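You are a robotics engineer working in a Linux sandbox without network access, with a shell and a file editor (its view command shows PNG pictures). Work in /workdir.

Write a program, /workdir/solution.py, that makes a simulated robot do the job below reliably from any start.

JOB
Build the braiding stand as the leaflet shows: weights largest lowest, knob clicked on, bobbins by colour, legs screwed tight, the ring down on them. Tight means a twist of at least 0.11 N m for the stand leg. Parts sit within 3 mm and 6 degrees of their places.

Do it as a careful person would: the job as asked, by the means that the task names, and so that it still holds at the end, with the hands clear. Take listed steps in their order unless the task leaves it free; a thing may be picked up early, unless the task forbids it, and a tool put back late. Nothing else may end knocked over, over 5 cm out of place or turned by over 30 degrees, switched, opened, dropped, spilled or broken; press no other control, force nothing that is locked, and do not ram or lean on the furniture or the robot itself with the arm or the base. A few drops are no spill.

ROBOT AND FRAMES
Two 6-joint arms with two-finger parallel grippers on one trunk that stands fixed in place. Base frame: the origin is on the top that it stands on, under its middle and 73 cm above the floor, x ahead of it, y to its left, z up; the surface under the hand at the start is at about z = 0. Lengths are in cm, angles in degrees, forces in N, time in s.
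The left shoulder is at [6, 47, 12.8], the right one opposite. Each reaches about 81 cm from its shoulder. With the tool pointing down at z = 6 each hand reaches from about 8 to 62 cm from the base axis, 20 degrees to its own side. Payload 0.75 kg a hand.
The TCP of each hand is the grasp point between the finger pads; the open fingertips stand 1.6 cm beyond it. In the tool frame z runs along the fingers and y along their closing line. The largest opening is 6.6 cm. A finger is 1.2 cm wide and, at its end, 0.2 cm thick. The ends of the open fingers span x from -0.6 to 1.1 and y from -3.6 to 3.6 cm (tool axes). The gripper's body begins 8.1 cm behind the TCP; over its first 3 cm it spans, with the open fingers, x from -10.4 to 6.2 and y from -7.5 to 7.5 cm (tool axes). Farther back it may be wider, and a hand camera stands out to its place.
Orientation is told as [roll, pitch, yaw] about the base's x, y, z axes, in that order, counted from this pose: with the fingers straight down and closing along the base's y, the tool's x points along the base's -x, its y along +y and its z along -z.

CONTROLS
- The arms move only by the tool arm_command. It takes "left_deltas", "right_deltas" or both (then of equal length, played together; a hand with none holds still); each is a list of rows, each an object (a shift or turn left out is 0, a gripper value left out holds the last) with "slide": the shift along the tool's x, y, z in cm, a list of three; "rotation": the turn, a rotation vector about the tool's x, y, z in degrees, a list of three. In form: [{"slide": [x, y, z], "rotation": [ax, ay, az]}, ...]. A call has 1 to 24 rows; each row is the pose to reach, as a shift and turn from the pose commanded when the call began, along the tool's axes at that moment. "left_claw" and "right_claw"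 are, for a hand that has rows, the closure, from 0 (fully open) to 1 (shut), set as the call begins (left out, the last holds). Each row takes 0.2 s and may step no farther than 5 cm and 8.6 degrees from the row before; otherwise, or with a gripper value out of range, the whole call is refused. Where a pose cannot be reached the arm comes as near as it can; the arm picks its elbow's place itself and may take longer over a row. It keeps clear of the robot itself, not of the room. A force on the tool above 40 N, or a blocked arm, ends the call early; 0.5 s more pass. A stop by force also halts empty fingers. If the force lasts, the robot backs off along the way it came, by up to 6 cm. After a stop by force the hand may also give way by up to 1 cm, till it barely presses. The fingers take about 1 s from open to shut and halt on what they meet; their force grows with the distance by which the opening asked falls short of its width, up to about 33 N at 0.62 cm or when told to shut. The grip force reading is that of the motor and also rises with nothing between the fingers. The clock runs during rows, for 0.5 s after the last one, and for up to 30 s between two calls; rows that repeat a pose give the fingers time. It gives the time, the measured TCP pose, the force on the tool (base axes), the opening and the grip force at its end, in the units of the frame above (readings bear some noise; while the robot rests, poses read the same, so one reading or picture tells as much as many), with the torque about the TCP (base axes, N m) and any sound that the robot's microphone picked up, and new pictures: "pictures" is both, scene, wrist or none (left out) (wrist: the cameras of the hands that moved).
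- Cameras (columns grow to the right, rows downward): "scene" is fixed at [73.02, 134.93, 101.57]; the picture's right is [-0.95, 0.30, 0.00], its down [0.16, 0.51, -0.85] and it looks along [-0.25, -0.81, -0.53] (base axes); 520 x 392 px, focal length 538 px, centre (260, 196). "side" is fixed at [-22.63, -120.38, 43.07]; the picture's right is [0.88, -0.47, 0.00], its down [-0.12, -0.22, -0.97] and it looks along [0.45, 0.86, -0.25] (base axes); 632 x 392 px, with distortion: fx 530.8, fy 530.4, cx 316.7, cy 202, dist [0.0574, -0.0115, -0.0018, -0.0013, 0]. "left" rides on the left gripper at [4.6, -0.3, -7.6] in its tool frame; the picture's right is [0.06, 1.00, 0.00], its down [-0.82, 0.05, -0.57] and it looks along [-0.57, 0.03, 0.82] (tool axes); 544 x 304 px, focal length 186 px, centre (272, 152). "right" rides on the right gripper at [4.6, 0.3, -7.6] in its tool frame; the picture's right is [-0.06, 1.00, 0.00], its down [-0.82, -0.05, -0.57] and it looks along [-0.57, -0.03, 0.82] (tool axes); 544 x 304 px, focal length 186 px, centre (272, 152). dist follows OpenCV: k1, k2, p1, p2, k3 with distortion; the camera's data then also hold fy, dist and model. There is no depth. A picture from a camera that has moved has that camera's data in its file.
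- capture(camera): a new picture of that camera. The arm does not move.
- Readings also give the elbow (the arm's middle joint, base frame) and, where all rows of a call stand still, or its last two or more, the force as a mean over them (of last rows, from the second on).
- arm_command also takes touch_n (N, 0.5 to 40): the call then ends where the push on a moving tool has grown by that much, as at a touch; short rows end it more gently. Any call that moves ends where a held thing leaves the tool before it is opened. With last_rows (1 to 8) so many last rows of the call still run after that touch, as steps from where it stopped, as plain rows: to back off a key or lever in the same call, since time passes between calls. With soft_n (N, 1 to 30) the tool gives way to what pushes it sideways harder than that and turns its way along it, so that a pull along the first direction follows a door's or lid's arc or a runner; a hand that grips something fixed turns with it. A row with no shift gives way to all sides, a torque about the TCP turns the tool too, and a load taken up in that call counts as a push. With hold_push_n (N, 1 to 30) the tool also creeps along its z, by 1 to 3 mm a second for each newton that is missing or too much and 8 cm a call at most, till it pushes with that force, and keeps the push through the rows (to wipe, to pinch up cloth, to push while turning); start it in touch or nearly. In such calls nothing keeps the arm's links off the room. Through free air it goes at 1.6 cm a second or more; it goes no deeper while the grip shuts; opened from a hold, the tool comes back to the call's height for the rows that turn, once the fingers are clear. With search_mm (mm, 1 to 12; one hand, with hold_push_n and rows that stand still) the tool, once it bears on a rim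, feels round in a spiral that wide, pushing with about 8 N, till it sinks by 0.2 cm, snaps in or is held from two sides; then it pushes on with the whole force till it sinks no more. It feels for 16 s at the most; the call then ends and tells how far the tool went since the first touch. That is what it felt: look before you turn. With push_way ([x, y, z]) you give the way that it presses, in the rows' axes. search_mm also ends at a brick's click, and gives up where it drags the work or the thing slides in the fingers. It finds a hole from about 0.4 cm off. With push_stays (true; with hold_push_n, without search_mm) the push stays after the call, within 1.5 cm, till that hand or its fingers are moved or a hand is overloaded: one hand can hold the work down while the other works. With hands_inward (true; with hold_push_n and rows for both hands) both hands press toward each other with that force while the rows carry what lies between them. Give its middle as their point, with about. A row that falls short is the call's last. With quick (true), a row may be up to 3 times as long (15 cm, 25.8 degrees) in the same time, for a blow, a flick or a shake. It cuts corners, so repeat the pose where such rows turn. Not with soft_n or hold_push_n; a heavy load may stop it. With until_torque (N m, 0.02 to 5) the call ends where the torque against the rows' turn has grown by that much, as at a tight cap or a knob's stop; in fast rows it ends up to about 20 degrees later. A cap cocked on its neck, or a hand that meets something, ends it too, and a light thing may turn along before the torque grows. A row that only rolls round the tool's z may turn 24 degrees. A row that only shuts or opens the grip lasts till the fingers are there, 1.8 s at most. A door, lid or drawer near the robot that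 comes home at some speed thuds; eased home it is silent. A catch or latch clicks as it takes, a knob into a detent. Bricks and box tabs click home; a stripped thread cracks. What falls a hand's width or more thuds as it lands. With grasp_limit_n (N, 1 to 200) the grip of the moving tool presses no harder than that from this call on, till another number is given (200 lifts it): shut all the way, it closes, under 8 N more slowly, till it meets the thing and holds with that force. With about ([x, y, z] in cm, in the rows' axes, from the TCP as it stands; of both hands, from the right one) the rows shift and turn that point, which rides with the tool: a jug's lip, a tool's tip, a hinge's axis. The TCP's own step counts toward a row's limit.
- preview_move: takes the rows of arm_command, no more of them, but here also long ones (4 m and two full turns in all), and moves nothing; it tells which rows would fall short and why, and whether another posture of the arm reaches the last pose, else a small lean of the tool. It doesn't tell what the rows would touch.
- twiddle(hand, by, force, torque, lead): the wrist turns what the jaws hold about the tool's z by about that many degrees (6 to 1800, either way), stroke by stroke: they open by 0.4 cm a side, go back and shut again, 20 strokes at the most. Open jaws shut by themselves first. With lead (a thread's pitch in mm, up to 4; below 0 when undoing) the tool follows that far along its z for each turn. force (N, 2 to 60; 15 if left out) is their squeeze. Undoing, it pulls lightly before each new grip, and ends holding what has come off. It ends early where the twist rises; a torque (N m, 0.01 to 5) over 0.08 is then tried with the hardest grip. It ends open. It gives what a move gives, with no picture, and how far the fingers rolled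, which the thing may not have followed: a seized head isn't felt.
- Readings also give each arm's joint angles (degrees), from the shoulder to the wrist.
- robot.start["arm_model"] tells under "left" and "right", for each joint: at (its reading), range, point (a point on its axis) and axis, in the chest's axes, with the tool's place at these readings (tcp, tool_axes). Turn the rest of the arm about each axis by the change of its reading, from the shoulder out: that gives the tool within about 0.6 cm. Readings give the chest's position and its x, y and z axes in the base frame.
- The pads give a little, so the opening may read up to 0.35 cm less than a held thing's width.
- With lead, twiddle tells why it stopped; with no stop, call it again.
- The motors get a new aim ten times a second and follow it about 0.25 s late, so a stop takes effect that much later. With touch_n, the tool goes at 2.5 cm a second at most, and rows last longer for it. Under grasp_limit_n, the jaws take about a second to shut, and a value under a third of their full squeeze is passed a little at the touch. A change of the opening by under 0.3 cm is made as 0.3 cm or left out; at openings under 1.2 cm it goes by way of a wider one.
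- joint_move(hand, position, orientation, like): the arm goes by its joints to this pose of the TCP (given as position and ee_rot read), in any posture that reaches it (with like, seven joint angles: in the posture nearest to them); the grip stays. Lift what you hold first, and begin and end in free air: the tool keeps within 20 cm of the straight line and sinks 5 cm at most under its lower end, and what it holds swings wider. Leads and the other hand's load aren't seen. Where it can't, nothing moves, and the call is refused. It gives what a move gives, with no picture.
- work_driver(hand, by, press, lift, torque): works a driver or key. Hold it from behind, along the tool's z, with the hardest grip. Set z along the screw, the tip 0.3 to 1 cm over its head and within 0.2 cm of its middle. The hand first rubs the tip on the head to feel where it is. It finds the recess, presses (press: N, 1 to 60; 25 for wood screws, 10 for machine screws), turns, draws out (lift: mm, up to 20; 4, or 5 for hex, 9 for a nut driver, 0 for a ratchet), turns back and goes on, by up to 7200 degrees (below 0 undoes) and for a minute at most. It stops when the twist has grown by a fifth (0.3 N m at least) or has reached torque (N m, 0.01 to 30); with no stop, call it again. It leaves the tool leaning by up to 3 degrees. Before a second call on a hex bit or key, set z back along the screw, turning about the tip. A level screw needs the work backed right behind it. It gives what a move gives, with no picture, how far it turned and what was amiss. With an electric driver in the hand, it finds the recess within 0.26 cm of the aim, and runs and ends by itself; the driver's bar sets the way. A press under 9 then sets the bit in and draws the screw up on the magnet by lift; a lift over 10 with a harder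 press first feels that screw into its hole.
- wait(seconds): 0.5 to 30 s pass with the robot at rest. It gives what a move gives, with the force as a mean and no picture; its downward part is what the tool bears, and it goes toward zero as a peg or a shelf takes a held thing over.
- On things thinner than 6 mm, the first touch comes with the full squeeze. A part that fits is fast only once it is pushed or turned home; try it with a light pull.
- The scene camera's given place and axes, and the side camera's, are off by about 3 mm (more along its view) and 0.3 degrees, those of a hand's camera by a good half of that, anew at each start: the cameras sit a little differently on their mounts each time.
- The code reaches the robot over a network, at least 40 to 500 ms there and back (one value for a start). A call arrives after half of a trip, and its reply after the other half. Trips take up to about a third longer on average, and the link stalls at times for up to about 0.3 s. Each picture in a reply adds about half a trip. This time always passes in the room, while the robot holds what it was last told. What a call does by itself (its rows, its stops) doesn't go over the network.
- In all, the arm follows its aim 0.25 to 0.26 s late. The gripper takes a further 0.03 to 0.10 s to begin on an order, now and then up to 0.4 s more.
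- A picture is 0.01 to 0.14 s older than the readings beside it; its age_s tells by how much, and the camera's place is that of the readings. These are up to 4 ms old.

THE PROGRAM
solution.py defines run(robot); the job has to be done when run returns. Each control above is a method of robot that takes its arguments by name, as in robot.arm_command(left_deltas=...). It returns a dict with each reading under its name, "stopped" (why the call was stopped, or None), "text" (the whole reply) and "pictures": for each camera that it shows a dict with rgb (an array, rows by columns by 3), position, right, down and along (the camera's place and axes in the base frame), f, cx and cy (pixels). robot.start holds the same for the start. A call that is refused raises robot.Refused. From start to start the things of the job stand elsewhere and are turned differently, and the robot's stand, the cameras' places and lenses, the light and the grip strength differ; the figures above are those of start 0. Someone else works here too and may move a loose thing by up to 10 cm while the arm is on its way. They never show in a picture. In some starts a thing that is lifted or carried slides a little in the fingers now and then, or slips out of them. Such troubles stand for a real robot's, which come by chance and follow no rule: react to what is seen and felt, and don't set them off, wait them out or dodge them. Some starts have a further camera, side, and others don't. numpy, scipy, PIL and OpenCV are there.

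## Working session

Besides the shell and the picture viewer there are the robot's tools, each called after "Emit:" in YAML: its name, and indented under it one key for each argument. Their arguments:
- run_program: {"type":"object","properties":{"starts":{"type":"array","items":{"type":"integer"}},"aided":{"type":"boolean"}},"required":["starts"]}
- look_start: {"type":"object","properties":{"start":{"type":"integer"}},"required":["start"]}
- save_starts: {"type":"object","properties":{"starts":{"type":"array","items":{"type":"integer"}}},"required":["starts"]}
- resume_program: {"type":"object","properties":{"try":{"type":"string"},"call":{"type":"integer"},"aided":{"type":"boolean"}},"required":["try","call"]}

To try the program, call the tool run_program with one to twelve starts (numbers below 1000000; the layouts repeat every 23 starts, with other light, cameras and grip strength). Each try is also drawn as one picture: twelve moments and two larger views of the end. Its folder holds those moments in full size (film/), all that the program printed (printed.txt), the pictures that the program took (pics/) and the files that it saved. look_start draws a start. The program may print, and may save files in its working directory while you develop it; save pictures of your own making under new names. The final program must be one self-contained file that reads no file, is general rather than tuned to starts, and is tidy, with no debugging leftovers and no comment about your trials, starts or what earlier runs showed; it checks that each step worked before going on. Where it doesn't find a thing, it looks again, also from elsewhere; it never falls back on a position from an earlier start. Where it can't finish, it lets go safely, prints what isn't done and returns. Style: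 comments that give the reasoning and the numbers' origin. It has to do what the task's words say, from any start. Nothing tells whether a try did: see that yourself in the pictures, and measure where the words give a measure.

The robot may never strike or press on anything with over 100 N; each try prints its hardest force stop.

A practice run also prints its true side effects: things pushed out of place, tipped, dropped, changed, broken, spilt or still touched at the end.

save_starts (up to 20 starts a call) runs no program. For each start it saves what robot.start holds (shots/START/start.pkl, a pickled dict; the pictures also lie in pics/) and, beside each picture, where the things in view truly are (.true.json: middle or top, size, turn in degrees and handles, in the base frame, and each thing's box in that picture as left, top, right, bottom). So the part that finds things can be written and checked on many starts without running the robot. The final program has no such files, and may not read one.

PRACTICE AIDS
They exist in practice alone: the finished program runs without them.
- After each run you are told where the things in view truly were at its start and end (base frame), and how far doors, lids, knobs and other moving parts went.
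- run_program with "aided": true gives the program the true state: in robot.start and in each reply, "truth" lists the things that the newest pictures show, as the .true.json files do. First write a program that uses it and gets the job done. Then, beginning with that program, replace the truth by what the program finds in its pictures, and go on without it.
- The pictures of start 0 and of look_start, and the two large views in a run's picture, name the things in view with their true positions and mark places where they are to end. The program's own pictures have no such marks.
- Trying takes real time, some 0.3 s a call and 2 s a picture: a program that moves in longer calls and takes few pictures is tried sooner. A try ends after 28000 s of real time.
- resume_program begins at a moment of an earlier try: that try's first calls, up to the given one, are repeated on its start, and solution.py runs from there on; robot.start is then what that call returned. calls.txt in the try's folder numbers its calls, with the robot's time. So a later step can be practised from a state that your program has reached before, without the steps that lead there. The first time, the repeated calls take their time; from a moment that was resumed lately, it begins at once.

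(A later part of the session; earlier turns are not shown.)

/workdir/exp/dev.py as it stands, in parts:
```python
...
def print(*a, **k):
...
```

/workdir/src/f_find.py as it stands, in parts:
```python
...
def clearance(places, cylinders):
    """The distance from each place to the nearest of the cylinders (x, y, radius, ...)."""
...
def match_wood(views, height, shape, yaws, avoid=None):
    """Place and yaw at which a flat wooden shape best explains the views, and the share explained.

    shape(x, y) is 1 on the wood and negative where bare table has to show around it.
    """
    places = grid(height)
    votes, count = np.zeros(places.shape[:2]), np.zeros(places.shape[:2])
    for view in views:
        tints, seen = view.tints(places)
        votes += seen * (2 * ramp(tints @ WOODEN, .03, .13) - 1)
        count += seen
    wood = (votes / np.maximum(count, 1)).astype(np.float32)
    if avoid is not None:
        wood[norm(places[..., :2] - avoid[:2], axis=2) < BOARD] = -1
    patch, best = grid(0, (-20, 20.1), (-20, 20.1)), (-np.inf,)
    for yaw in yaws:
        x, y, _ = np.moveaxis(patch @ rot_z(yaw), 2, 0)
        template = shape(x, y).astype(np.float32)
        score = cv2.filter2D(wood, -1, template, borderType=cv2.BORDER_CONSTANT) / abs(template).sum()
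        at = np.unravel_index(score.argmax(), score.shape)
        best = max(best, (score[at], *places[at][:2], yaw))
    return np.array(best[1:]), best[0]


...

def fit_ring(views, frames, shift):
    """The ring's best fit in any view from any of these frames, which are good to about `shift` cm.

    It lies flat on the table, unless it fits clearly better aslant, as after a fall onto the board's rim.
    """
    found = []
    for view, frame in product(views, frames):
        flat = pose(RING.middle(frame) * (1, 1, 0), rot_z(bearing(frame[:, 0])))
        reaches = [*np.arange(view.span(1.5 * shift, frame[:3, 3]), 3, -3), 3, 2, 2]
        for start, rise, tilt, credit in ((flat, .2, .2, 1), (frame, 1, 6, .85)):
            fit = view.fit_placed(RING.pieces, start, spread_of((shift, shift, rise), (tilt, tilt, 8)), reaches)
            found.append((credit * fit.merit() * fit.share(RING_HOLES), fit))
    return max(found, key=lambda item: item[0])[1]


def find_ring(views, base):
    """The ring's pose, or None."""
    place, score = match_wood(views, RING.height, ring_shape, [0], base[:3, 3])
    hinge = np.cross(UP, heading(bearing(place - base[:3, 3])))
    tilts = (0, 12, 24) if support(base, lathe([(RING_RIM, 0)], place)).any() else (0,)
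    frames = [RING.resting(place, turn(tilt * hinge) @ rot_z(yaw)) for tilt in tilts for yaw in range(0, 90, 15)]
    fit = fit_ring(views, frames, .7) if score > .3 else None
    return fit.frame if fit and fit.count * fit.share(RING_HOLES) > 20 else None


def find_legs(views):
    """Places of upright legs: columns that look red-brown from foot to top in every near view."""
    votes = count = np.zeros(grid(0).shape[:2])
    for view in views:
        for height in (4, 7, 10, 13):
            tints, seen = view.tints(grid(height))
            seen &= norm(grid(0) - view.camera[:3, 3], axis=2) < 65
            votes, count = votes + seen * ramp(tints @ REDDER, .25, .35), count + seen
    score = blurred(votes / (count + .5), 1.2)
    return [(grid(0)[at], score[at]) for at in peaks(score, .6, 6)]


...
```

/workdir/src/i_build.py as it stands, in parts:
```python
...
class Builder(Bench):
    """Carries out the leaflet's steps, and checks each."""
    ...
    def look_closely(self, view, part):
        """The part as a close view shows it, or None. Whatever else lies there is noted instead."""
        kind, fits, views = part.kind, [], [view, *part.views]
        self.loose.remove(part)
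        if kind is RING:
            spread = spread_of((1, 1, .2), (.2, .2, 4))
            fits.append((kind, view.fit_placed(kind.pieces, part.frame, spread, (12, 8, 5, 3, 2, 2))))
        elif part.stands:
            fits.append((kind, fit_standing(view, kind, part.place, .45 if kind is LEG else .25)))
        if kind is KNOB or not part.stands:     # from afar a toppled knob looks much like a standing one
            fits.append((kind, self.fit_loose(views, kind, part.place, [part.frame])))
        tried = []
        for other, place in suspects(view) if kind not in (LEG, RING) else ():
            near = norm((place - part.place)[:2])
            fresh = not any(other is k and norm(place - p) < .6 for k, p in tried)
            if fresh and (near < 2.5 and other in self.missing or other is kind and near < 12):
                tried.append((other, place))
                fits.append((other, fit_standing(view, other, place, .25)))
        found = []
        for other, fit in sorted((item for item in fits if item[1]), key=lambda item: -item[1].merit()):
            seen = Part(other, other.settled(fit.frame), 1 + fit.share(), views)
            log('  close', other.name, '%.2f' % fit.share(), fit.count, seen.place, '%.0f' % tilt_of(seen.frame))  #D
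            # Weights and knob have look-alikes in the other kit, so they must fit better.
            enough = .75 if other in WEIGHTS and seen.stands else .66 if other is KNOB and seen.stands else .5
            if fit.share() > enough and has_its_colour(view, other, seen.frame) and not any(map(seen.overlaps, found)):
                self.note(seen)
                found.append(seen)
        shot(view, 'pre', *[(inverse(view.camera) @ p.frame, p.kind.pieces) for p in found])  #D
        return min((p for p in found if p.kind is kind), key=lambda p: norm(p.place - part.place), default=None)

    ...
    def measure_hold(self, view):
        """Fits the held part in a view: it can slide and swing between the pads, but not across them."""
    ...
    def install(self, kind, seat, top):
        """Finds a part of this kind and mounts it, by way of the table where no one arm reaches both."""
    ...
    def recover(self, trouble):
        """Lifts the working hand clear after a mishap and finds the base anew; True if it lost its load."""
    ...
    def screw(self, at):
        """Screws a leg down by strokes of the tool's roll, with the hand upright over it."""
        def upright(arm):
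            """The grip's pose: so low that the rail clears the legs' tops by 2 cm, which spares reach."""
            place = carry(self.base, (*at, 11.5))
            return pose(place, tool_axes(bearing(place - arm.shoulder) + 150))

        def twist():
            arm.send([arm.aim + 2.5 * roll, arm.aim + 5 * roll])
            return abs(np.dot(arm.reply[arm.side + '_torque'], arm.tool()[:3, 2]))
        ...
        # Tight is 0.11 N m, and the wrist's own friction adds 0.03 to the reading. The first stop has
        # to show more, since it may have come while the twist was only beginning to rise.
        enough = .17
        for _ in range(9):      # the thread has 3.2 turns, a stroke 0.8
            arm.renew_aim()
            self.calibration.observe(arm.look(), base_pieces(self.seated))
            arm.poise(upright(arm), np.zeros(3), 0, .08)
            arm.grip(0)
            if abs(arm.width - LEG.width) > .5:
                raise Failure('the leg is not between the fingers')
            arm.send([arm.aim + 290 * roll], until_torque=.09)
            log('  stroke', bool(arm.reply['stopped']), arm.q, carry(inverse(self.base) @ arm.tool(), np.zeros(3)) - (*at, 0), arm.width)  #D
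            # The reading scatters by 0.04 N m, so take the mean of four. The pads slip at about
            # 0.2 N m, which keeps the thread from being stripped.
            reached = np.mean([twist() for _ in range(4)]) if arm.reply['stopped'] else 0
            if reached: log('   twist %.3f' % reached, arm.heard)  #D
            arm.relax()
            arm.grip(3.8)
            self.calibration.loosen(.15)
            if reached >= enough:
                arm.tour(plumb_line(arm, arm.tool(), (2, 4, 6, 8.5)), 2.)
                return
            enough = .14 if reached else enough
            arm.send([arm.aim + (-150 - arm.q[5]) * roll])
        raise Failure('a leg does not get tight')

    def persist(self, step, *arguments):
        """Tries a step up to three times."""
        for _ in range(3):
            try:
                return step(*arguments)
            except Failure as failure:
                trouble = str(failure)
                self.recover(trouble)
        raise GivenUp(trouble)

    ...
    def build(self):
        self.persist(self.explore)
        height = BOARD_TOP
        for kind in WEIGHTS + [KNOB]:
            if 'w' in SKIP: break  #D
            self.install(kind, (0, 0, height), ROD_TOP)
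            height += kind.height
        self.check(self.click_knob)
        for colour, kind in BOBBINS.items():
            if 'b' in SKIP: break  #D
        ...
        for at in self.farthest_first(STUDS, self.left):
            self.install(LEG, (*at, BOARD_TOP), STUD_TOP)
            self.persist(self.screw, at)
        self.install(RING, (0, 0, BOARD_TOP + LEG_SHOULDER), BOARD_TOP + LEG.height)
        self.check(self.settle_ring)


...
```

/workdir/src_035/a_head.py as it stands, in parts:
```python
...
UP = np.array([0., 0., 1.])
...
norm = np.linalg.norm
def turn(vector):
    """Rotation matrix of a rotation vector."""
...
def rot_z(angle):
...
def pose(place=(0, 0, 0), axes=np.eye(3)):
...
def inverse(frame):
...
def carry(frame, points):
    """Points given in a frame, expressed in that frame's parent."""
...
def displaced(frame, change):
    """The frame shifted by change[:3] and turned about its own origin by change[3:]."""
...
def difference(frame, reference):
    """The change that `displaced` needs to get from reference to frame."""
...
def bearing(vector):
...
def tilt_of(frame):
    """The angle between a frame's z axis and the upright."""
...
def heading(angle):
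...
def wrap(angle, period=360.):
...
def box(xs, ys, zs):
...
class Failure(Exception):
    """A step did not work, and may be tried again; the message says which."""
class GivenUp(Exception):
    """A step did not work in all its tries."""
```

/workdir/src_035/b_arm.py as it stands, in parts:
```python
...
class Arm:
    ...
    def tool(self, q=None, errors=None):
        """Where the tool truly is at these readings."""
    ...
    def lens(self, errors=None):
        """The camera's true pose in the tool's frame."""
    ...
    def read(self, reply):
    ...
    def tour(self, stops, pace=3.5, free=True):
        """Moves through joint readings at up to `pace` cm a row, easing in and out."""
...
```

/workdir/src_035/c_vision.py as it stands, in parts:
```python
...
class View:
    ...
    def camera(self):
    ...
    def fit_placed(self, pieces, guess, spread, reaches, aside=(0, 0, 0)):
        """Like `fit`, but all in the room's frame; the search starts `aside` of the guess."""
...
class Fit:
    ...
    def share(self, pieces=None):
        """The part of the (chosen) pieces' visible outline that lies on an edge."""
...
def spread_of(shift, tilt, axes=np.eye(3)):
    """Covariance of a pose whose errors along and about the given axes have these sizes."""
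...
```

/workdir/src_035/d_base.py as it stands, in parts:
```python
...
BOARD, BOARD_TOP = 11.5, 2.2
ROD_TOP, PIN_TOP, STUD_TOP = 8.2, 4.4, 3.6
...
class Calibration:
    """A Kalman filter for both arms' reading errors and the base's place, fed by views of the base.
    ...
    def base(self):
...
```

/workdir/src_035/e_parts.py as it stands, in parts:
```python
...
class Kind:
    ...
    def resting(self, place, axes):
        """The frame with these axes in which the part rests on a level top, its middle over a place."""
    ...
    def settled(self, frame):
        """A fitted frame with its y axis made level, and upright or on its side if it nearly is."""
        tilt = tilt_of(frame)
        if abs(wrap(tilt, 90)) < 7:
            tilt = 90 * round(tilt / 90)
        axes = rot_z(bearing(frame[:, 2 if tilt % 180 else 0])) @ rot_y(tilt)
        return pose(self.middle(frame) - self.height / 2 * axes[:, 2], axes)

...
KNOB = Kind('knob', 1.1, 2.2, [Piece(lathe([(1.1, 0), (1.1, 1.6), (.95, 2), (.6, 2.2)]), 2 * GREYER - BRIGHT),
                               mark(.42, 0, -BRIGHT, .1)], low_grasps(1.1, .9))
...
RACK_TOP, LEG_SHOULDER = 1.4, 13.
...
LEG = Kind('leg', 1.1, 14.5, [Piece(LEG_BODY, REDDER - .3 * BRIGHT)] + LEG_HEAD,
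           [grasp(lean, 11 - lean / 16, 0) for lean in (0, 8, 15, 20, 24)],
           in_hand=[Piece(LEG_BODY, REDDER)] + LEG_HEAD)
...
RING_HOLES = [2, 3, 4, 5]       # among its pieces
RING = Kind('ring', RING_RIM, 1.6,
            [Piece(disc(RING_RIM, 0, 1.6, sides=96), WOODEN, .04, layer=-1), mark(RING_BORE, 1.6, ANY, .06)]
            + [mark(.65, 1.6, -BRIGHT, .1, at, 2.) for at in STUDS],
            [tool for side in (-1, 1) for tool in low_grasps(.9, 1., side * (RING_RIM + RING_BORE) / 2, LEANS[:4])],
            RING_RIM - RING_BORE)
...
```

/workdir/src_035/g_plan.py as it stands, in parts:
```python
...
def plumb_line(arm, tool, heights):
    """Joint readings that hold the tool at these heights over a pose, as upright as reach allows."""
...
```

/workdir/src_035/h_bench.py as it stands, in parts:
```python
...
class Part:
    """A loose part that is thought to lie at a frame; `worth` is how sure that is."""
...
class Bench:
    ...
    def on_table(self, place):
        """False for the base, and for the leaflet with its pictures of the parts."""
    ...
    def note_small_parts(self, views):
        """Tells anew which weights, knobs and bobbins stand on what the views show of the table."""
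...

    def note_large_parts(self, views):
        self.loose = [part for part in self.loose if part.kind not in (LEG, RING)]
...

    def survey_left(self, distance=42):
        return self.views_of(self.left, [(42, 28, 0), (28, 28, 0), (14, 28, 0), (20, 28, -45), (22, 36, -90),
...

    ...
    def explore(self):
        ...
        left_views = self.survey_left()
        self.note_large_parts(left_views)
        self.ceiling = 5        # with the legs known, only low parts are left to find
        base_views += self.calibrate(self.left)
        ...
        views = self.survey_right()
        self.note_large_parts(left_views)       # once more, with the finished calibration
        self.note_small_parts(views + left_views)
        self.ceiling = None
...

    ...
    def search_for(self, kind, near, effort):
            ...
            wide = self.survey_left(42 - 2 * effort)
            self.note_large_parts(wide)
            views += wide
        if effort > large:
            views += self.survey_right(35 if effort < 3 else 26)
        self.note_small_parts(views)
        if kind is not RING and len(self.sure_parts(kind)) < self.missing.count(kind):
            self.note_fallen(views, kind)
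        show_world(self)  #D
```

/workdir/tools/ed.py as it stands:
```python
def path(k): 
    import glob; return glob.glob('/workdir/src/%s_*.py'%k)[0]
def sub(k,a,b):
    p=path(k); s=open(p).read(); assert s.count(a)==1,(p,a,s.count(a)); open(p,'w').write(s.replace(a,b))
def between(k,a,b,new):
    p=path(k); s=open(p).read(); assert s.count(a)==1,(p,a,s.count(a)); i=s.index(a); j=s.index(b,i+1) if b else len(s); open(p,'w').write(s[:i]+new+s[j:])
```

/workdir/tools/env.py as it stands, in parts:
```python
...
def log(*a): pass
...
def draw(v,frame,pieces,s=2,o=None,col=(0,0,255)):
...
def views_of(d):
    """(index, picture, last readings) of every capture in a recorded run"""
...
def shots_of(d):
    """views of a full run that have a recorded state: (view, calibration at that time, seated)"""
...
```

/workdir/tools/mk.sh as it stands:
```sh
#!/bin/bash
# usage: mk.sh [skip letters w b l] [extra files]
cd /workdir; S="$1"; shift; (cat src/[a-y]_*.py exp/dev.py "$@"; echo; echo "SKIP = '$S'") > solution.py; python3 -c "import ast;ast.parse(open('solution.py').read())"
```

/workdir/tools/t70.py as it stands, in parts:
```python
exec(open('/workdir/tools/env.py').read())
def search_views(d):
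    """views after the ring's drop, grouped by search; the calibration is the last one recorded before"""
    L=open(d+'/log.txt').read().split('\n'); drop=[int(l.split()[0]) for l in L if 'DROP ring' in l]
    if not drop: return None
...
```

```bash
cd /workdir && cat > /tmp/e4.py <<'EOF'
exec(open('/workdir/tools/ed.py').read())
between('f', 'def fit_ring(views, frames, shift):', 'def find_legs(views):', '''def find_ring(views, base):
    """The ring's pose, or None. It lies flat unless it fits clearly better aslant, as after a fall."""
    place, score = match_wood(views, RING.height, ring_shape, [0], base[:3, 3])
    if score < .3:
        return None
    hinge, found = np.cross(UP, heading(bearing(place - base[:3, 3]))), []      # for leaning on the board
    for view, tilt, yaw in product(views, (0, 8, 20), range(0, 90, 15)):
        spread = spread_of((.7, .7, 1), (6, 6, 8)) if tilt else spread_of((.7, .7, .2), (.2, .2, 8))
        fit = view.fit_placed(RING.pieces, RING.resting(place, turn(tilt * hinge) @ rot_z(yaw)), spread, (7, 5, 3, 2))
        credit = .8 * (tilt_of(fit.frame) > 4) if tilt else 1
        found.append((credit * fit.count * fit.share(RING_HOLES), fit.frame))
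    worth, frame = max(found, key=lambda item: item[0])
    return RING.settled(frame) if worth > 20 else None


''')
sub('f', "wood[norm(places[..., :2] - avoid[:2], axis=2) < BOARD] = -1", "wood[norm(places[..., :2] - avoid[:2], axis=2) < BOARD] = 0")
sub('e', """        tilt = tilt_of(frame)
        if abs(wrap(tilt, 90)) < 7:""", """        tilt = tilt_of(frame)
        if self is RING and tilt > 2:       # its holes leave no choice of axes
            return frame
        if abs(wrap(tilt, 90)) < 7:""")
between('h', "    def note_large_parts(self, views):", "    def survey_left(", '''    def note_legs(self, views):
        self.loose = [part for part in self.loose if part.kind is not LEG]
        legs = [(place, worth) for place, worth in find_legs(views) if self.on_table(place)]
        if self.ceiling:        # as long as nothing has been touched, the legs show where the rack is
            self.rack = [(*place[:2], *size) for place, _ in legs for size in ((2.8, RACK_TOP), (.4, RACK_TOP + 2.5))]
        for place, worth in legs:
            racked = clearance(place[None], np.reshape(self.rack, (-1, 4)))[0] < -1
            self.loose.append(Part(LEG, pose(place + racked * RACK_TOP * UP), worth))

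    def note_ring(self, views):
        self.loose = [part for part in self.loose if part.kind is not RING]
        frame = find_ring(views, self.base)
        if frame is not None:
            self.loose.append(Part(RING, frame, 1))

''')
sub('h', """        self.note_large_parts(left_views)
        self.ceiling = 5""", """        self.note_legs(left_views)
        self.ceiling = 5""")
sub('h', """        self.note_large_parts(left_views)       # once more, with the finished calibration
""", """        self.note_legs(left_views)      # once more, with the finished calibration
        self.note_ring(left_views)
""")
sub('h', """            self.note_large_parts(wide)
""", """            self.note_legs(wide)
""")
sub('h', """        self.note_small_parts(views)
        if kind is not RING and""", """        self.note_small_parts(views)
        if effort > 1 or large:
            self.note_ring(views)
        if kind is not RING and""")
sub('i', """        if kind is RING:
            spread = spread_of((1, 1, .2), (.2, .2, 4))
""", """        if kind is RING:
            rise, tilt = (.5, 1.5) if tilt_of(part.frame) > 2 else (.2, .2)
            spread = spread_of((1, 1, rise), (tilt, tilt, 4))
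""")
sub('i', """        if kind is KNOB or not part.stands:     # from afar a toppled knob looks much like a standing one
""", """        # From afar a toppled knob looks much like a standing one.
        if kind is KNOB or not (part.stands or kind is RING):
""")
EOF
python3 /tmp/e4.py; python3 tools/t71.py 0 5 6 8 9 11; cat > tools/t72.py <<'EOF'
exec(open('/workdir/tools/env.py').read())
# regression: the ring in the first left survey of recorded runs
for d in sorted(sum([glob.glob('runs/'+a+'*') for a in sys.argv[1:]],[])):
    r,arms,vs=views_of(d); C=Calibration([arms['left'],arms['right']]); k=min(r['states']); C.state[:]=r['states'][k]['state']
    left=[v for v in vs if v.arm.side=='left' and v.i<k]; left=[v for v in left if v.camera[2,3]>30][1:7]
    f=find_ring(left,C.base); sc=match_wood(left,RING.height,ring_shape,[0],C.base[:3,3])[1]
    L=[l for l in open(d+'/log.txt') if ' world ' in l][0]; i=L.index("('ring'")
    print(d[5:],len(left),'%.2f'%sc,None if f is None else (f[:3,3],round(tilt_of(f),1)),L[i+8:L.index(']',i)+1])
EOF
python3 tools/t72.py 034 032
```

```text
0 wide [41.9, 22.4, 0.8] 0 8.0 | (array([41.84, 22.21,  0.68]), '0.0 8.0') 1.1s
0 all [41.9, 22.4, 0.8] 0 8.0 | (array([41.79, 22.3 ,  0.82]), '0.0 8.3') 1.8s
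5 wide [41.5, 28.7, 0.8] 0 39.0 | (array([41.75, 28.83,  0.74]), '0.0 39.4') 1.1s
5 all [41.5, 28.7, 0.8] 0 39.0 | (array([41.76, 28.79,  0.84]), '0.0 39.3') 2.0s
6 wide [45.0, 16.7, 2.0] 8 34.0 | (array([45.44, 16.39,  1.75]), '8.9 33.4') 1.0s
6 all [45.0, 16.7, 2.0] 8 34.0 | (array([45.38, 16.4 ,  1.95]), '7.6 33.4') 1.8s
8 wide [39.6, 6.8, 2.5] 12 10.0 | (array([39.35,  6.91,  3.11]), '12.8 9.2') 1.0s
8 all [39.6, 6.8, 2.5] 12 10.0 | (array([39.31,  6.64,  2.81]), '12.9 9.1') 1.9s
9 wide [35.4, 18.2, 2.6] 13 5.0 | (array([35.52, 18.3 ,  2.53]), '12.1 4.7') 1.1s
9 all [35.4, 18.2, 2.6] 13 5.0 | (array([35.41, 18.22,  2.7 ]), '12.9 4.6') 1.8s
11 wide [45.3, 11.3, 2.5] 13 24.0 | (array([44.76, 11.35,  2.63]), '13.1 23.6') 1.0s
11 all [45.3, 11.3, 2.5] 13 24.0 | (array([44.76, 11.46,  2.56]), '12.1 24.0') 1.8sTraceback (most recent call last):
  File "/workdir/tools/t72.py", line 7, in <module>
    L=[l for l in open(d+'/log.txt') if ' world ' in l][0]; i=L.index("('ring'")
                                                              ~~~~~~~^^^^^^^^^^^
ValueError: substring not found
```

```bash
cd /workdir && sed -i "s/i=L.index(\"('ring'\")/i=max(0,L.find(\"('ring'\"))/" tools/t72.py && python3 tools/t72.py 034 032 | cut -c1-120; grep -n "def measure_hold" -A22 src/i_build.py | head -30; for d in runs/034_* runs/032_*; do awk '/INSTALL/{k=$3} /TIGHTEN/{k="x"} / load /&&k=="leg"{print $3}' $d/log.txt; done | sort -n | awk '{a[NR]=$1}END{print NR,a[1],a[2],a[3],a[int(NR*.05)],a[int(NR*.5)]}'
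```

```text
032_start100 6 0.69 (array([41.79, 22.41, -0.11]), np.float64(0.0)) ld [('leg', [18.0, 19.0, 1.4]
032_start101 6 0.81 (array([36.37, 31.83,  0.14]), np.float64(0.0))  [36.4, 31.8, 0.1]
032_start102 6 0.80 (array([37.45, 35.03,  0.07]), np.float64(0.0))  [37.5, 35.0, 0.1]
032_start103 6 0.78 (array([40.16, 24.24,  0.27]), np.float64(0.0))  [40.2, 24.2, 0.3]
032_start104 6 0.79 (array([41.08, 27.61,  0.22]), np.float64(0.0))  [41.1, 27.6, 0.2]
032_start105 6 0.65 (array([39.98, 35.65,  0.45]), np.float64(0.0))  [40.0, 35.7, 0.4]
032_start106 6 0.69 (array([37.23, 34.3 ,  0.06]), np.float64(0.0))  [37.2, 34.3, 0.1]
032_start107 6 0.46 (array([40.84, 27.87,  0.36]), np.float64(0.0))  [40.8, 27.9, 0.4]
032_start108 6 0.79 (array([41.23, 26.29,  0.13]), np.float64(0.0))  [41.2, 26.3, 0.1]
032_start109 6 0.76 (array([40.62, 31.74,  0.11]), np.float64(0.0))  [40.6, 31.7, 0.1]
032_start110 6 0.81 (array([36.46, 23.92,  0.19]), np.float64(0.0))  [36.5, 23.9, 0.2]
032_start111 6 0.76 (array([39.74, 31.84,  0.12]), np.float64(0.0))  [39.7, 31.8, 0.1]
034_start112 6 0.76 (array([36.62, 26.16,  0.37]), np.float64(0.0))  [36.6, 26.2, 0.4]
034_start113 6 0.79 (array([37.81, 28.68,  0.35]), np.float64(0.0))  [37.8, 28.7, 0.4]
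034_start114 6 0.75 (array([47.31, 27.13,  0.43]), np.float64(0.0))  [47.3, 27.1, 0.4]
034_start115 6 0.81 (array([39.8 , 26.62,  0.09]), np.float64(0.0))  [39.8, 26.6, 0.1]
034_start116 6 0.81 (array([36.73, 28.57,  0.3 ]), np.float64(0.0))  [36.7, 28.6, 0.3]
034_start117 6 0.76 (array([39.68, 24.71,  0.41]), np.float64(0.0))  [39.7, 24.7, 0.4]
034_start118 6 0.79 (array([40.34, 25.51,  0.12]), np.float64(0.0))  [40.3, 25.5, 0.1]
034_start119 6 0.82 (array([31.67, 28.56,  0.1 ]), np.float64(0.0))  [31.7, 28.6, 0.1]
034_start120 6 0.81 (array([36.06, 33.08, -0.  ]), np.float64(0.0))  [36.1, 33.1, -0.0]
034_start121 6 0.76 (array([40.68, 24.24,  0.11]), np.float64(0.0))  [40.7, 24.2, 0.1]
034_start122 6 0.70 (array([39.63, 26.38,  0.4 ]), np.float64(0.0))  [39.6, 26.4, 0.4]
034_start123 6 0.73 (array([41.68, 22.58,  0.14]), np.float64(0.0))  [41.7, 22.6, 0.1]
76:    def measure_hold(self, view):
77-        """Fits the held part in a view: it can slide and swing between the pads, but not across them."""
78-        arm = view.arm
79-        kind, back = arm.load, inverse(arm.lens())
80-        guess, axes = back @ arm.held, back[:3, :3]
81-        lever = np.eye(6)       # it swings about where it is pinched
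82-        lever[:3, 3:] = np.radians(np.cross(np.eye(3), guess[:3, 3] - carry(back, UP * (kind.height < 3)))).T
83-        fits = []
84-        for slide, swing, handicap in ((.25, 3, 0), (.6, 12, .8)):
85-            spread = lever @ spread_of((slide, .08, slide), (1, swing, 2 if kind is RING else .01), axes) @ lever.T
86-            for x, angle, z in box((0, -slide, slide), (0, -swing, swing), (0, -slide, slide)):
87-                start = displaced(guess, lever @ np.r_[axes @ (x, 0, z), axes @ (0, angle, 0)])
88-                fit = view.fit(kind.in_hand, guess, spread, (6, 4, 3, 2, 2), view.fingers, start)
89-                # The larger the change and the fewer the edge points, the better it has to fit.
90-                change = difference(fit.frame, guess)
91-                surprise = handicap + .1 * change @ np.linalg.solve(spread, change)
92-                fits.append((fit.share() - surprise / np.sqrt(len(fit.good) + 1), fit))
93-        fit = max(fits, key=lambda item: item[0])[1]
94-        log('  load %.2f %d' % (fit.share(), fit.count), difference(arm.lens() @ fit.frame, arm.held), arm.width)  #D
95-        if fit.share() > .45:
96-            arm.held = arm.lens() @ fit.frame
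97-
98-    def look_at_load(self, arm):
312 0.54 0.62 0.71 0.79 0.87
```

```bash
cd /workdir && cat > /tmp/e5.py <<'EOF'
exec(open('/workdir/tools/ed.py').read())
sub('i', """        fits = []
        for slide, swing, handicap in ((.25, 3, 0), (.6, 12, .8)):
""", """        fits, changes = [], [(.25, 3, 0), (.6, 12, .8)] + [(1.3, 6, 1.2)] * (kind is LEG)
        for slide, swing, handicap in changes:
""")
sub('i', '''        """Screws a leg down by strokes of the tool's roll, with the hand upright over it."""''',
 '''        """Screws a leg down by upright strokes of the tool's roll; False if no leg stands there."""''')
sub('i', """            if abs(arm.width - LEG.width) > .5:
                raise Failure('the leg is not between the fingers')
""", """            if arm.width < LEG.width / 2:
                self.recover('the leg does not stand on its stud')
                return False
            if abs(arm.width - LEG.width) > .5:
                raise Failure('the leg sits askew in the fingers')
""")
sub('i', """                arm.tour(plumb_line(arm, arm.tool(), (2, 4, 6, 8.5)), 2.)
                return
""", """                arm.tour(plumb_line(arm, arm.tool(), (2, 4, 6, 8.5)), 2.)
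                return True
""")
sub('i', """    def persist(self, step, *arguments):""", '''    def fix_leg(self, at):
        """Stands a leg on a stud and screws it tight; one that has toppled off is fetched again."""
        for _ in range(3):
            self.install(LEG, (*at, BOARD_TOP), STUD_TOP)
            if self.persist(self.screw, at):
                return
            self.leads[LEG] = carry(self.base, self.seated.pop()[1])
        raise GivenUp('a leg does not stay on its stud')

    def persist(self, step, *arguments):''')
sub('i', """            self.install(LEG, (*at, BOARD_TOP), STUD_TOP)
            self.persist(self.screw, at)
""", """            self.fix_leg(at)
""")
EOF
python3 /tmp/e5.py; cat > tools/t73.py <<'EOF'
exec(open('/workdir/tools/env.py').read())
# leg holds: how far does the new measure_hold move away from what was recorded?
for d in sorted(sum([glob.glob('runs/'+a+'*') for a in sys.argv[1:]],[])):
    out=[]
    for v,C,seated in shots_of(d):
        if v.tag=='load' and v.arm.load is LEG:
            old=v.arm.held.copy(); Builder.measure_hold(None,v); ch=difference(v.arm.held,old)
            if norm(ch[:3])>.35: out.append((v.i,ch.round(1)))
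    print(d[5:],out)
EOF
time python3 tools/t73.py 036_start10 034_start11
```

```text
034_start112 []
034_start113 []
034_start114 []
034_start115 []
034_start116 []
034_start117 []
034_start118 []
034_start119 []
036_start10 []
real	1m33.807s
user	1m33.634s
sys	0m0.332s
```

```bash
cd /workdir && cat > tools/t74.py <<'EOF'
exec(open('/workdir/tools/env.py').read())
ims=[]
for v,C,seated in shots_of('runs/036_start10'):
    if v.tag=='load' and v.arm.load is LEG:
        back=inverse(v.arm.lens()); res=[]
        for dz in np.arange(0,-3,-.5):
            for dx in (-.5,0,.5):
                g=back@pose((dx,0,dz))@v.arm.held
                f=v.fit(LEG.in_hand,g,spread_of((.3,.08,.3),(1,3,.01),back[:3,:3]),(6,4,3,2,2),v.fingers)
                res.append((f.share(),f.count,len(f.good),difference(v.arm.lens()@f.frame,v.arm.held).round(1),f))
        res.sort(key=lambda r:-r[0]); print(v.i,[r[:4] for r in res[:3]])
        ims.append(draw(v,res[0][4].frame,LEG.in_hand,s=2)[:,300:800,::-1])
cv2.imwrite('view/a.png',np.hstack(ims))
EOF
python3 tools/t74.py
```

```text
114 [(np.float64(0.8738317757009346), 187, 210, array([ 0.2, -0. , -1.6,  0.4,  0.7, -0. ])), (np.float64(0.635), 127, 196, array([ 0.1, -0. , -1. ,  0.4,  0.5,  0. ])), (np.float64(0.5775401069518716), 108, 183, array([ 0. ,  0. , -0.3, -0.1, -1.3,  0. ]))]
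116 [(np.float64(0.6272727272727273), 138, 216, array([ 0.1, -0. , -1.9,  0.6,  1.2,  0. ])), (np.float64(0.5869565217391305), 108, 180, array([ 0.2, -0. , -1.9,  0.5,  3.7, -0. ])), (np.float64(0.5833333333333334), 105, 176, array([ 0. , -0. ,  0. , -0. ,  0.1,  0. ]))]
125 [(np.float64(0.8761467889908257), 191, 214, array([ 0.1, -0. , -1.5,  0.5,  1.8, -0. ])), (np.float64(0.6534653465346535), 132, 198, array([ 0.1, -0. , -1.1,  0.4,  1.5, -0. ])), (np.float64(0.6519337016574586), 118, 177, array([-0. ,  0. , -0. , -0. , -0.1, -0. ]))]
```

View /workdir/view/a.png

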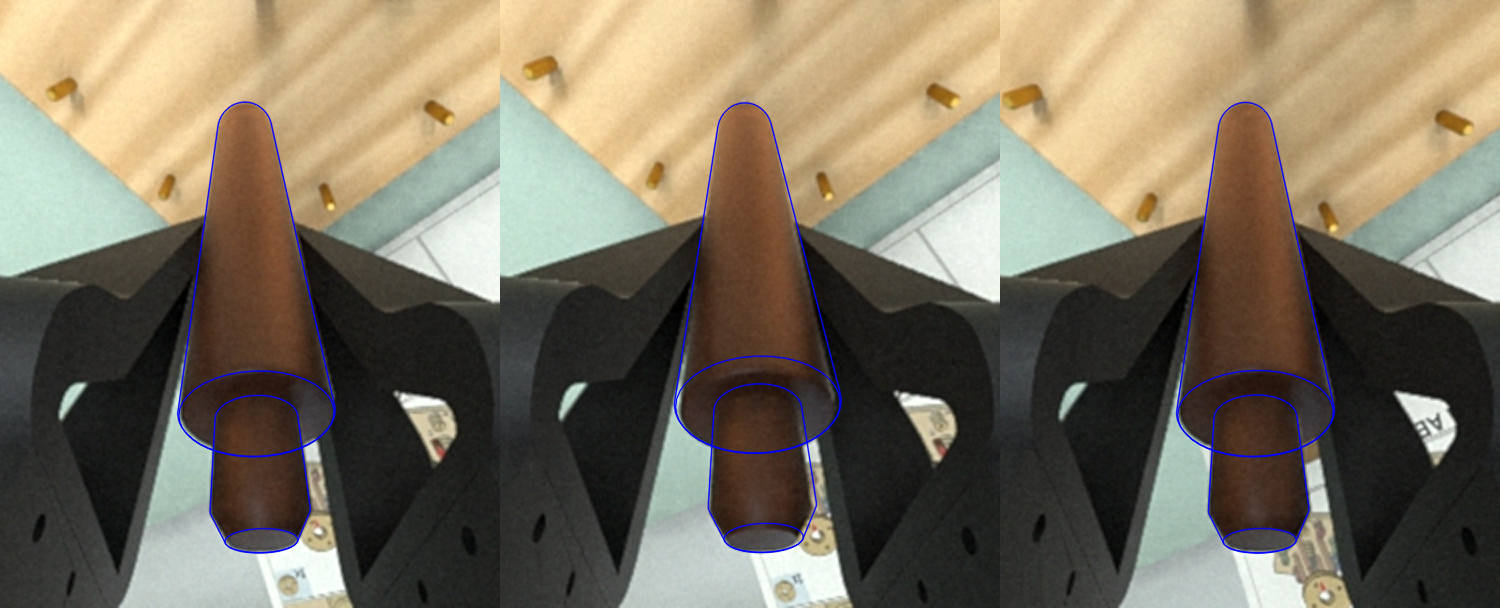

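```bash
cd /workdir && cat > /tmp/e6.py <<'EOF'
exec(open('/workdir/tools/ed.py').read())
between('i', "    def measure_hold(self, view):", "        fit = max(fits, key=lambda item: item[0])[1]\n        log('  load", '''    def measure_hold(self, view):
        """Fits the held part in a view: it can slide and swing between the pads, but not across them."""
        def attempt(start, slide, swing, handicap):
            spread = lever @ spread_of((slide, .08, slide), (1, swing, 2 if kind is RING else .01), axes) @ lever.T
            fit = view.fit(kind.in_hand, guess, spread, (6, 4, 3, 2, 2), view.fingers, start)
            # The larger the change and the fewer the edge points, the better it has to fit.
            change = difference(fit.frame, guess)
            surprise = handicap + .1 * change @ np.linalg.solve(spread, change)
            return fit.share() - surprise / np.sqrt(len(fit.good) + 1), fit

        arm = view.arm
        kind, back = arm.load, inverse(arm.lens())
        guess, axes = back @ arm.held, back[:3, :3]
        lever = np.eye(6)       # it swings about where it is pinched
        lever[:3, 3:] = np.radians(np.cross(np.eye(3), guess[:3, 3] - carry(back, UP * (kind.height < 3)))).T
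        fits = [attempt(displaced(guess, lever @ np.r_[axes @ (x, 0, z), axes @ (0, angle, 0)]), slide, swing, handicap)
                for slide, swing, handicap in ((.25, 3, 0), (.6, 12, .8))
                for x, angle, z in box((0, -slide, slide), (0, -swing, swing), (0, -slide, slide))]
        if kind is LEG:     # its head is so near the camera that a fit only finds it from within 0.2 cm
            frame = max(fits, key=lambda item: item[0])[1].frame
            fits += [attempt(frame @ pose(along * UP), 1, 12, 1) for along in np.arange(-1.8, 1.9, .3)]
''')
EOF
python3 /tmp/e6.py; time python3 tools/t73.py 036_start10 034_start 032_start | cut -c1-200
```

```text
032_start100 []
032_start101 []
032_start102 []
032_start103 []
032_start104 []
032_start105 []
032_start106 []
032_start107 []
032_start108 [(705, array([ 0.6,  0. ,  0.6, -0.1,  3. , -0. ])), (707, array([ 0.5,  0. , -0. , -0.2,  2.6, -0. ]))]
032_start109 []
032_start110 []
032_start111 []
034_start112 []
034_start113 []
034_start114 []
034_start115 []
034_start116 []
034_start117 []
034_start118 []
034_start119 []
034_start120 []
034_start121 [(648, array([ 0.4,  0.1, -0. , -0.2,  1.7,  0. ]))]
034_start122 []
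034_start123 []
036_start10 [(114, array([ 0.2, -0. , -1.6,  0.4,  0.7, -0. ]))]
real	4m26.603s
user	4m23.674s
sys	0m1.216s
```

```bash
cd /workdir && cat > /tmp/e7.py <<'EOF'
exec(open('/workdir/tools/ed.py').read())
sub('i', "def attempt(start, slide, swing, handicap):", "def attempt(start, slide, swing, handicap, reaches=(6, 4, 3, 2, 2)):")
sub('i', "fit = view.fit(kind.in_hand, guess, spread, (6, 4, 3, 2, 2), view.fingers, start)", "fit = view.fit(kind.in_hand, guess, spread, reaches, view.fingers, start)")
sub('i', "fits += [attempt(frame @ pose(along * UP), 1, 12, 1) for along in np.arange(-1.8, 1.9, .3)]", "fits += [attempt(frame @ pose(along * UP), 1, 12, 1, (14, 9, 6, 4, 3, 2)) for along in np.arange(-6, 7) * .3]")
EOF
python3 /tmp/e7.py; cat > tools/t75.py <<'EOF'
exec(open('/workdir/tools/env.py').read())
ims=[]
def log(*a): print(*a)
for d,ks in (('036_start10',(114,116,125)),('032_start108',(705,707)),('034_start121',(648,))):
  for v,C,seated in shots_of('runs/'+d):
    if v.i in ks:
        old=v.arm.held.copy(); Builder.measure_hold(None,v); back=inverse(v.arm.lens())
        o=draw(v,back@old,LEG.in_hand,s=2,col=(255,0,0)); o=draw(v,back@v.arm.held,LEG.in_hand,s=2,o=o,col=(0,255,0)); ims.append(o[:,400:700,::-1])
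cv2.imwrite('view/a.png',np.hstack(ims))
EOF
python3 tools/t75.py; python3 tools/ev.py 032_start108 700 730; python3 tools/ev.py 034_start121 640 670
```

```text
  load 0.88 188 [ 0.15 -0.03 -1.56  0.4   0.67 -0.  ] 2.06
  load 0.59 107 [-0.    0.    0.01 -0.02  0.04  0.  ] 2.06
  load 0.87 190 [ 0.13 -0.04 -1.55  0.51  1.84 -0.  ] 2.06
  load 0.79 132 [ 0.6   0.03  0.64 -0.12  3.04 -0.  ] 2.06
  load 0.68 119 [ 0.53  0.04 -0.03 -0.18  2.56 -0.  ] 2.06
  load 0.81 155 [ 0.39  0.07 -0.02 -0.25  1.72  0.  ] 2.05
702 grip 2.06 [-0.1 0. 0.01 0. -1.1 -0. ]
718 FAILURE the leg does not reach its seat
645 grip 2.05 [-0.48 0. 0.1 0. -2.54 -0. ]
664 TIGHTEN left [ -54.61 42.78 45.77 1.52 92.26 -151.45]
```

View /workdir/view/a.png

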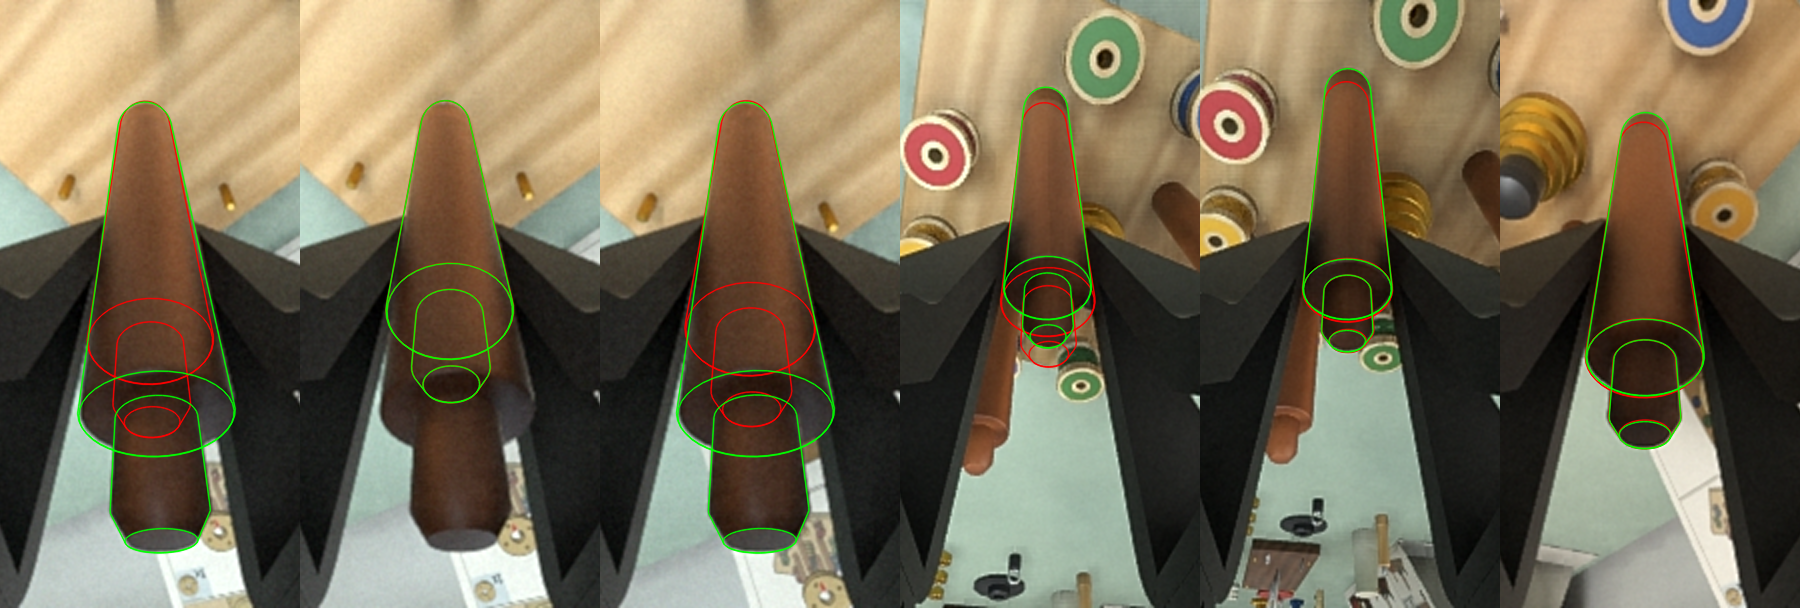

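```bash
cd /workdir && tools/mk.sh 'wb' exp/drop3.py
```

```text
(no output)
```

Emit:
run_program:
  starts: [6,8,9,11]
  aided: true

```text
start 6: the program ran to its end; ended at 1070 s after 539 calls; force stops 0; side effects: none; picture: runs/037_start6/film.png
truly, at the start (base frame, cm): braiding stand base middle [34.0, -1.0, 4.1], turned -90.0 degrees; largest counterweight middle [40.3, -45.5, 0.6], turned 36.0 degrees; large counterweight middle [39.6, -20.9, 0.6], turned -101.0 degrees; small counterweight middle [8.1, -7.7, 0.6], turned -25.0 degrees; smallest counterweight middle [40.1, -28.5, 0.6], turned 21.0 degrees; braiding bobbin middle [28.4, -26.4, 1.8], turned 11.0 degrees; braiding bobbin middle [15.0, -31.9, 1.8], turned 100.0 degrees; braiding bobbin middle [15.7, -8.5, 1.8], turned 86.0 degrees; braiding bobbin middle [38.7, -38.3, 1.8], turned 98.0 degrees; braiding bobbin middle [24.7, -42.5, 1.8], turned 60.0 degrees; braiding bobbin middle [19.7, -17.6, 1.8], turned 4.0 degrees; braiding bobbin middle [22.3, -30.0, 1.8], turned 67.0 degrees; braiding bobbin middle [26.4, -17.6, 1.8], turned 149.0 degrees; top ring middle [40.5, 24.4, 0.8], turned -75.0 degrees; weight knob middle [52.3, -33.6, 1.1], turned 116.0 degrees; stand leg middle [20.7, 37.6, 8.7], turned -74.0 degrees
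truly, at the end (base frame, cm): braiding stand base middle [33.2, -1.2, 4.1], turned -91.0 degrees; largest counterweight middle [40.3, -45.5, 0.6], turned 36.0 degrees; large counterweight middle [39.6, -20.9, 0.6], turned -101.0 degrees; small counterweight middle [8.1, -7.7, 0.6], turned -25.0 degrees; smallest counterweight middle [40.1, -28.5, 0.6], turned 21.0 degrees; braiding bobbin middle [28.4, -26.4, 1.8], turned 11.0 degrees; braiding bobbin middle [15.0, -31.9, 1.8], turned 100.0 degrees; braiding bobbin middle [15.7, -8.5, 1.8], turned 86.0 degrees; braiding bobbin middle [38.7, -38.3, 1.8], turned 98.0 degrees; braiding bobbin middle [24.7, -42.5, 1.8], turned 60.0 degrees; braiding bobbin middle [19.7, -17.6, 1.8], turned 4.0 degrees; braiding bobbin middle [22.3, -30.0, 1.8], turned 67.0 degrees; braiding bobbin middle [26.4, -17.6, 1.8], turned 149.0 degrees; top ring middle [33.3, -1.2, 16.0], turned 179.0 degrees; weight knob middle [52.3, -33.6, 1.1], turned 116.0 degrees; stand leg middle [37.2, -5.2, 9.5], turned -120.0 degrees
Mishap: dropped on purpose
Mishap: dropped on purpose

start 8: the program ran to its end; ended at 985 s after 494 calls; force stops 0; side effects: none; picture: runs/037_start8/film.png
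truly, at the start (base frame, cm): braiding stand base middle [25.3, -1.6, 4.1], turned -6.0 degrees; largest counterweight middle [49.5, -26.5, 0.6], turned -89.0 degrees; large counterweight middle [18.9, -33.8, 0.6], turned -27.0 degrees; small counterweight middle [39.5, -30.5, 0.6], turned -82.0 degrees; smallest counterweight middle [40.9, -16.6, 0.6], turned -179.0 degrees; braiding bobbin middle [31.5, -24.7, 1.8], turned -97.0 degrees; braiding bobbin middle [28.0, -37.9, 1.8], turned 49.0 degrees; braiding bobbin middle [25.7, -18.5, 1.8], turned -84.0 degrees; braiding bobbin middle [41.8, -23.7, 1.8], turned -8.0 degrees; braiding bobbin middle [42.9, -43.3, 1.8], turned 28.0 degrees; braiding bobbin middle [15.2, -19.8, 1.8], turned 79.0 degrees; braiding bobbin middle [29.5, -30.7, 1.8], turned -98.0 degrees; braiding bobbin middle [34.4, -18.7, 1.8], turned -98.0 degrees; top ring middle [41.8, 22.9, 0.8], turned -175.0 degrees; weight knob middle [56.9, -29.8, 1.1], turned 84.0 degrees; stand leg middle [27.4, 32.4, 8.7], turned -125.0 degrees
truly, at the end (base frame, cm): braiding stand base middle [24.7, -2.2, 4.1], turned -4.0 degrees; largest counterweight middle [49.5, -26.5, 0.6], turned -89.0 degrees; large counterweight middle [18.9, -33.8, 0.6], turned -27.0 degrees; small counterweight middle [39.5, -30.5, 0.6], turned -82.0 degrees; smallest counterweight middle [40.9, -16.6, 0.6], turned -179.0 degrees; braiding bobbin middle [31.5, -24.7, 1.8], turned -97.0 degrees; braiding bobbin middle [28.0, -37.9, 1.8], turned 49.0 degrees; braiding bobbin middle [25.7, -18.5, 1.8], turned -84.0 degrees; braiding bobbin middle [41.8, -23.7, 1.8], turned -8.0 degrees; braiding bobbin middle [42.9, -43.3, 1.8], turned 28.0 degrees; braiding bobbin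 middle [15.2, -19.8, 1.8], turned 79.0 degrees; braiding bobbin middle [29.5, -30.7, 1.8], turned -98.0 degrees; braiding bobbin middle [34.4, -18.7, 1.8], turned -98.0 degrees; top ring middle [24.7, -2.2, 16.0], turned 175.0 degrees; weight knob middle [56.9, -29.8, 1.1], turned 84.0 degrees; stand leg middle [28.3, -6.5, 9.5], turned -132.0 degrees
Mishap: dropped on purpose

start 9: the program ran to its end; ended at 1188 s after 550 calls; force stops 0; side effects: none; picture: runs/037_start9/film.png
truly, at the start (base frame, cm): braiding stand base middle [29.0, 4.0, 4.1], turned -90.0 degrees; largest counterweight middle [49.4, -27.3, 0.6], turned -169.0 degrees; large counterweight middle [42.2, -15.1, 0.6], turned -98.0 degrees; small counterweight middle [34.7, -28.3, 0.6], turned -112.0 degrees; smallest counterweight middle [32.0, -36.9, 0.6], turned -114.0 degrees; braiding bobbin middle [24.1, -19.4, 1.8], turned 66.0 degrees; braiding bobbin middle [10.2, -35.0, 1.8], turned -27.0 degrees; braiding bobbin middle [15.2, -11.3, 1.8], turned 55.0 degrees; braiding bobbin middle [26.1, -28.6, 1.8], turned -77.0 degrees; braiding bobbin middle [12.4, -26.3, 1.8], turned -150.0 degrees; braiding bobbin middle [8.1, -9.2, 1.8], turned 106.0 degrees; braiding bobbin middle [9.0, -18.2, 1.8], turned -74.0 degrees; braiding bobbin middle [34.5, -13.6, 1.8], turned 36.0 degrees; top ring middle [36.4, 31.7, 0.8], turned -76.0 degrees; weight knob middle [25.6, -13.1, 1.1], turned 171.0 degrees; stand leg middle [16.3, 37.1, 8.7], turned -103.0 degrees
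truly, at the end (base frame, cm): braiding stand base middle [28.0, 2.9, 4.1], turned -89.0 degrees; largest counterweight middle [49.4, -27.3, 0.6], turned -169.0 degrees; large counterweight middle [42.2, -15.1, 0.6], turned -98.0 degrees; small counterweight middle [34.7, -28.3, 0.6], turned -112.0 degrees; smallest counterweight middle [32.0, -36.9, 0.6], turned -114.0 degrees; braiding bobbin middle [24.1, -19.4, 1.8], turned 66.0 degrees; braiding bobbin middle [10.2, -35.0, 1.8], turned -27.0 degrees; braiding bobbin middle [15.2, -11.3, 1.8], turned 55.0 degrees; braiding bobbin middle [26.1, -28.6, 1.8], turned -77.0 degrees; braiding bobbin middle [12.4, -26.3, 1.8], turned -150.0 degrees; braiding bobbin middle [8.1, -9.2, 1.8], turned 106.0 degrees; braiding bobbin middle [9.0, -18.2, 1.8], turned -74.0 degrees; braiding bobbin middle [34.5, -13.6, 1.8], turned 36.0 degrees; top ring middle [36.4, 31.7, 0.8], turned -76.0 degrees; weight knob middle [25.6, -13.1, 1.1], turned 171.0 degrees; stand leg middle [31.9, 6.9, 9.5], turned -119.0 degrees
Mishap: dropped on purpose
Not done: the leg was not found within reach
Not mounted: leg, ring

start 11: the program ran to its end; ended at 943 s after 514 calls; force stops 0; side effects: none; picture: runs/037_start11/film.png
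truly, at the start (base frame, cm): braiding stand base middle [33.2, -0.1, 4.1], turned -3.0 degrees; largest counterweight middle [40.2, -45.9, 0.6], turned 83.0 degrees; large counterweight middle [38.6, -30.3, 0.6], turned 19.0 degrees; small counterweight middle [20.2, -17.7, 0.6], turned -89.0 degrees; smallest counterweight middle [42.8, -20.1, 0.6], turned -76.0 degrees; braiding bobbin middle [27.1, -29.3, 1.8], turned -100.0 degrees; braiding bobbin middle [20.1, -42.1, 1.8], turned -52.0 degrees; braiding bobbin middle [26.0, -19.1, 1.8], turned -142.0 degrees; braiding bobbin middle [32.5, -32.5, 1.8], turned -87.0 degrees; braiding bobbin middle [26.8, -35.7, 1.8], turned -154.0 degrees; braiding bobbin middle [8.3, -22.9, 1.8], turned -45.0 degrees; braiding bobbin middle [21.3, -25.4, 1.8], turned 87.0 degrees; braiding bobbin middle [32.6, -20.6, 1.8], turned -55.0 degrees; top ring middle [41.0, 24.0, 0.8], turned -70.0 degrees; weight knob middle [50.7, -30.3, 1.1], turned -151.0 degrees; stand leg middle [21.0, 36.0, 8.7], turned -74.0 degrees
truly, at the end (base frame, cm): braiding stand base middle [32.5, -0.1, 4.1], turned -5.0 degrees; largest counterweight middle [40.2, -45.9, 0.6], turned 83.0 degrees; large counterweight middle [38.6, -30.3, 0.6], turned 19.0 degrees; small counterweight middle [20.2, -17.7, 0.6], turned -89.0 degrees; smallest counterweight middle [42.8, -20.1, 0.6], turned -76.0 degrees; braiding bobbin middle [27.1, -29.3, 1.8], turned -100.0 degrees; braiding bobbin middle [20.1, -42.1, 1.8], turned -52.0 degrees; braiding bobbin middle [26.0, -19.1, 1.8], turned -142.0 degrees; braiding bobbin middle [32.5, -32.5, 1.8], turned -87.0 degrees; braiding bobbin middle [26.8, -35.7, 1.8], turned -154.0 degrees; braiding bobbin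 middle [8.3, -22.9, 1.8], turned -45.0 degrees; braiding bobbin middle [21.3, -25.4, 1.8], turned 87.0 degrees; braiding bobbin middle [32.6, -20.6, 1.8], turned -55.0 degrees; top ring middle [32.5, -0.1, 16.0], turned 175.0 degrees; weight knob middle [50.7, -30.3, 1.1], turned -151.0 degrees; stand leg middle [36.1, -4.4, 9.5], turned -93.0 degrees
Mishap: dropped on purpose
Mishap: dropped on purpose
```

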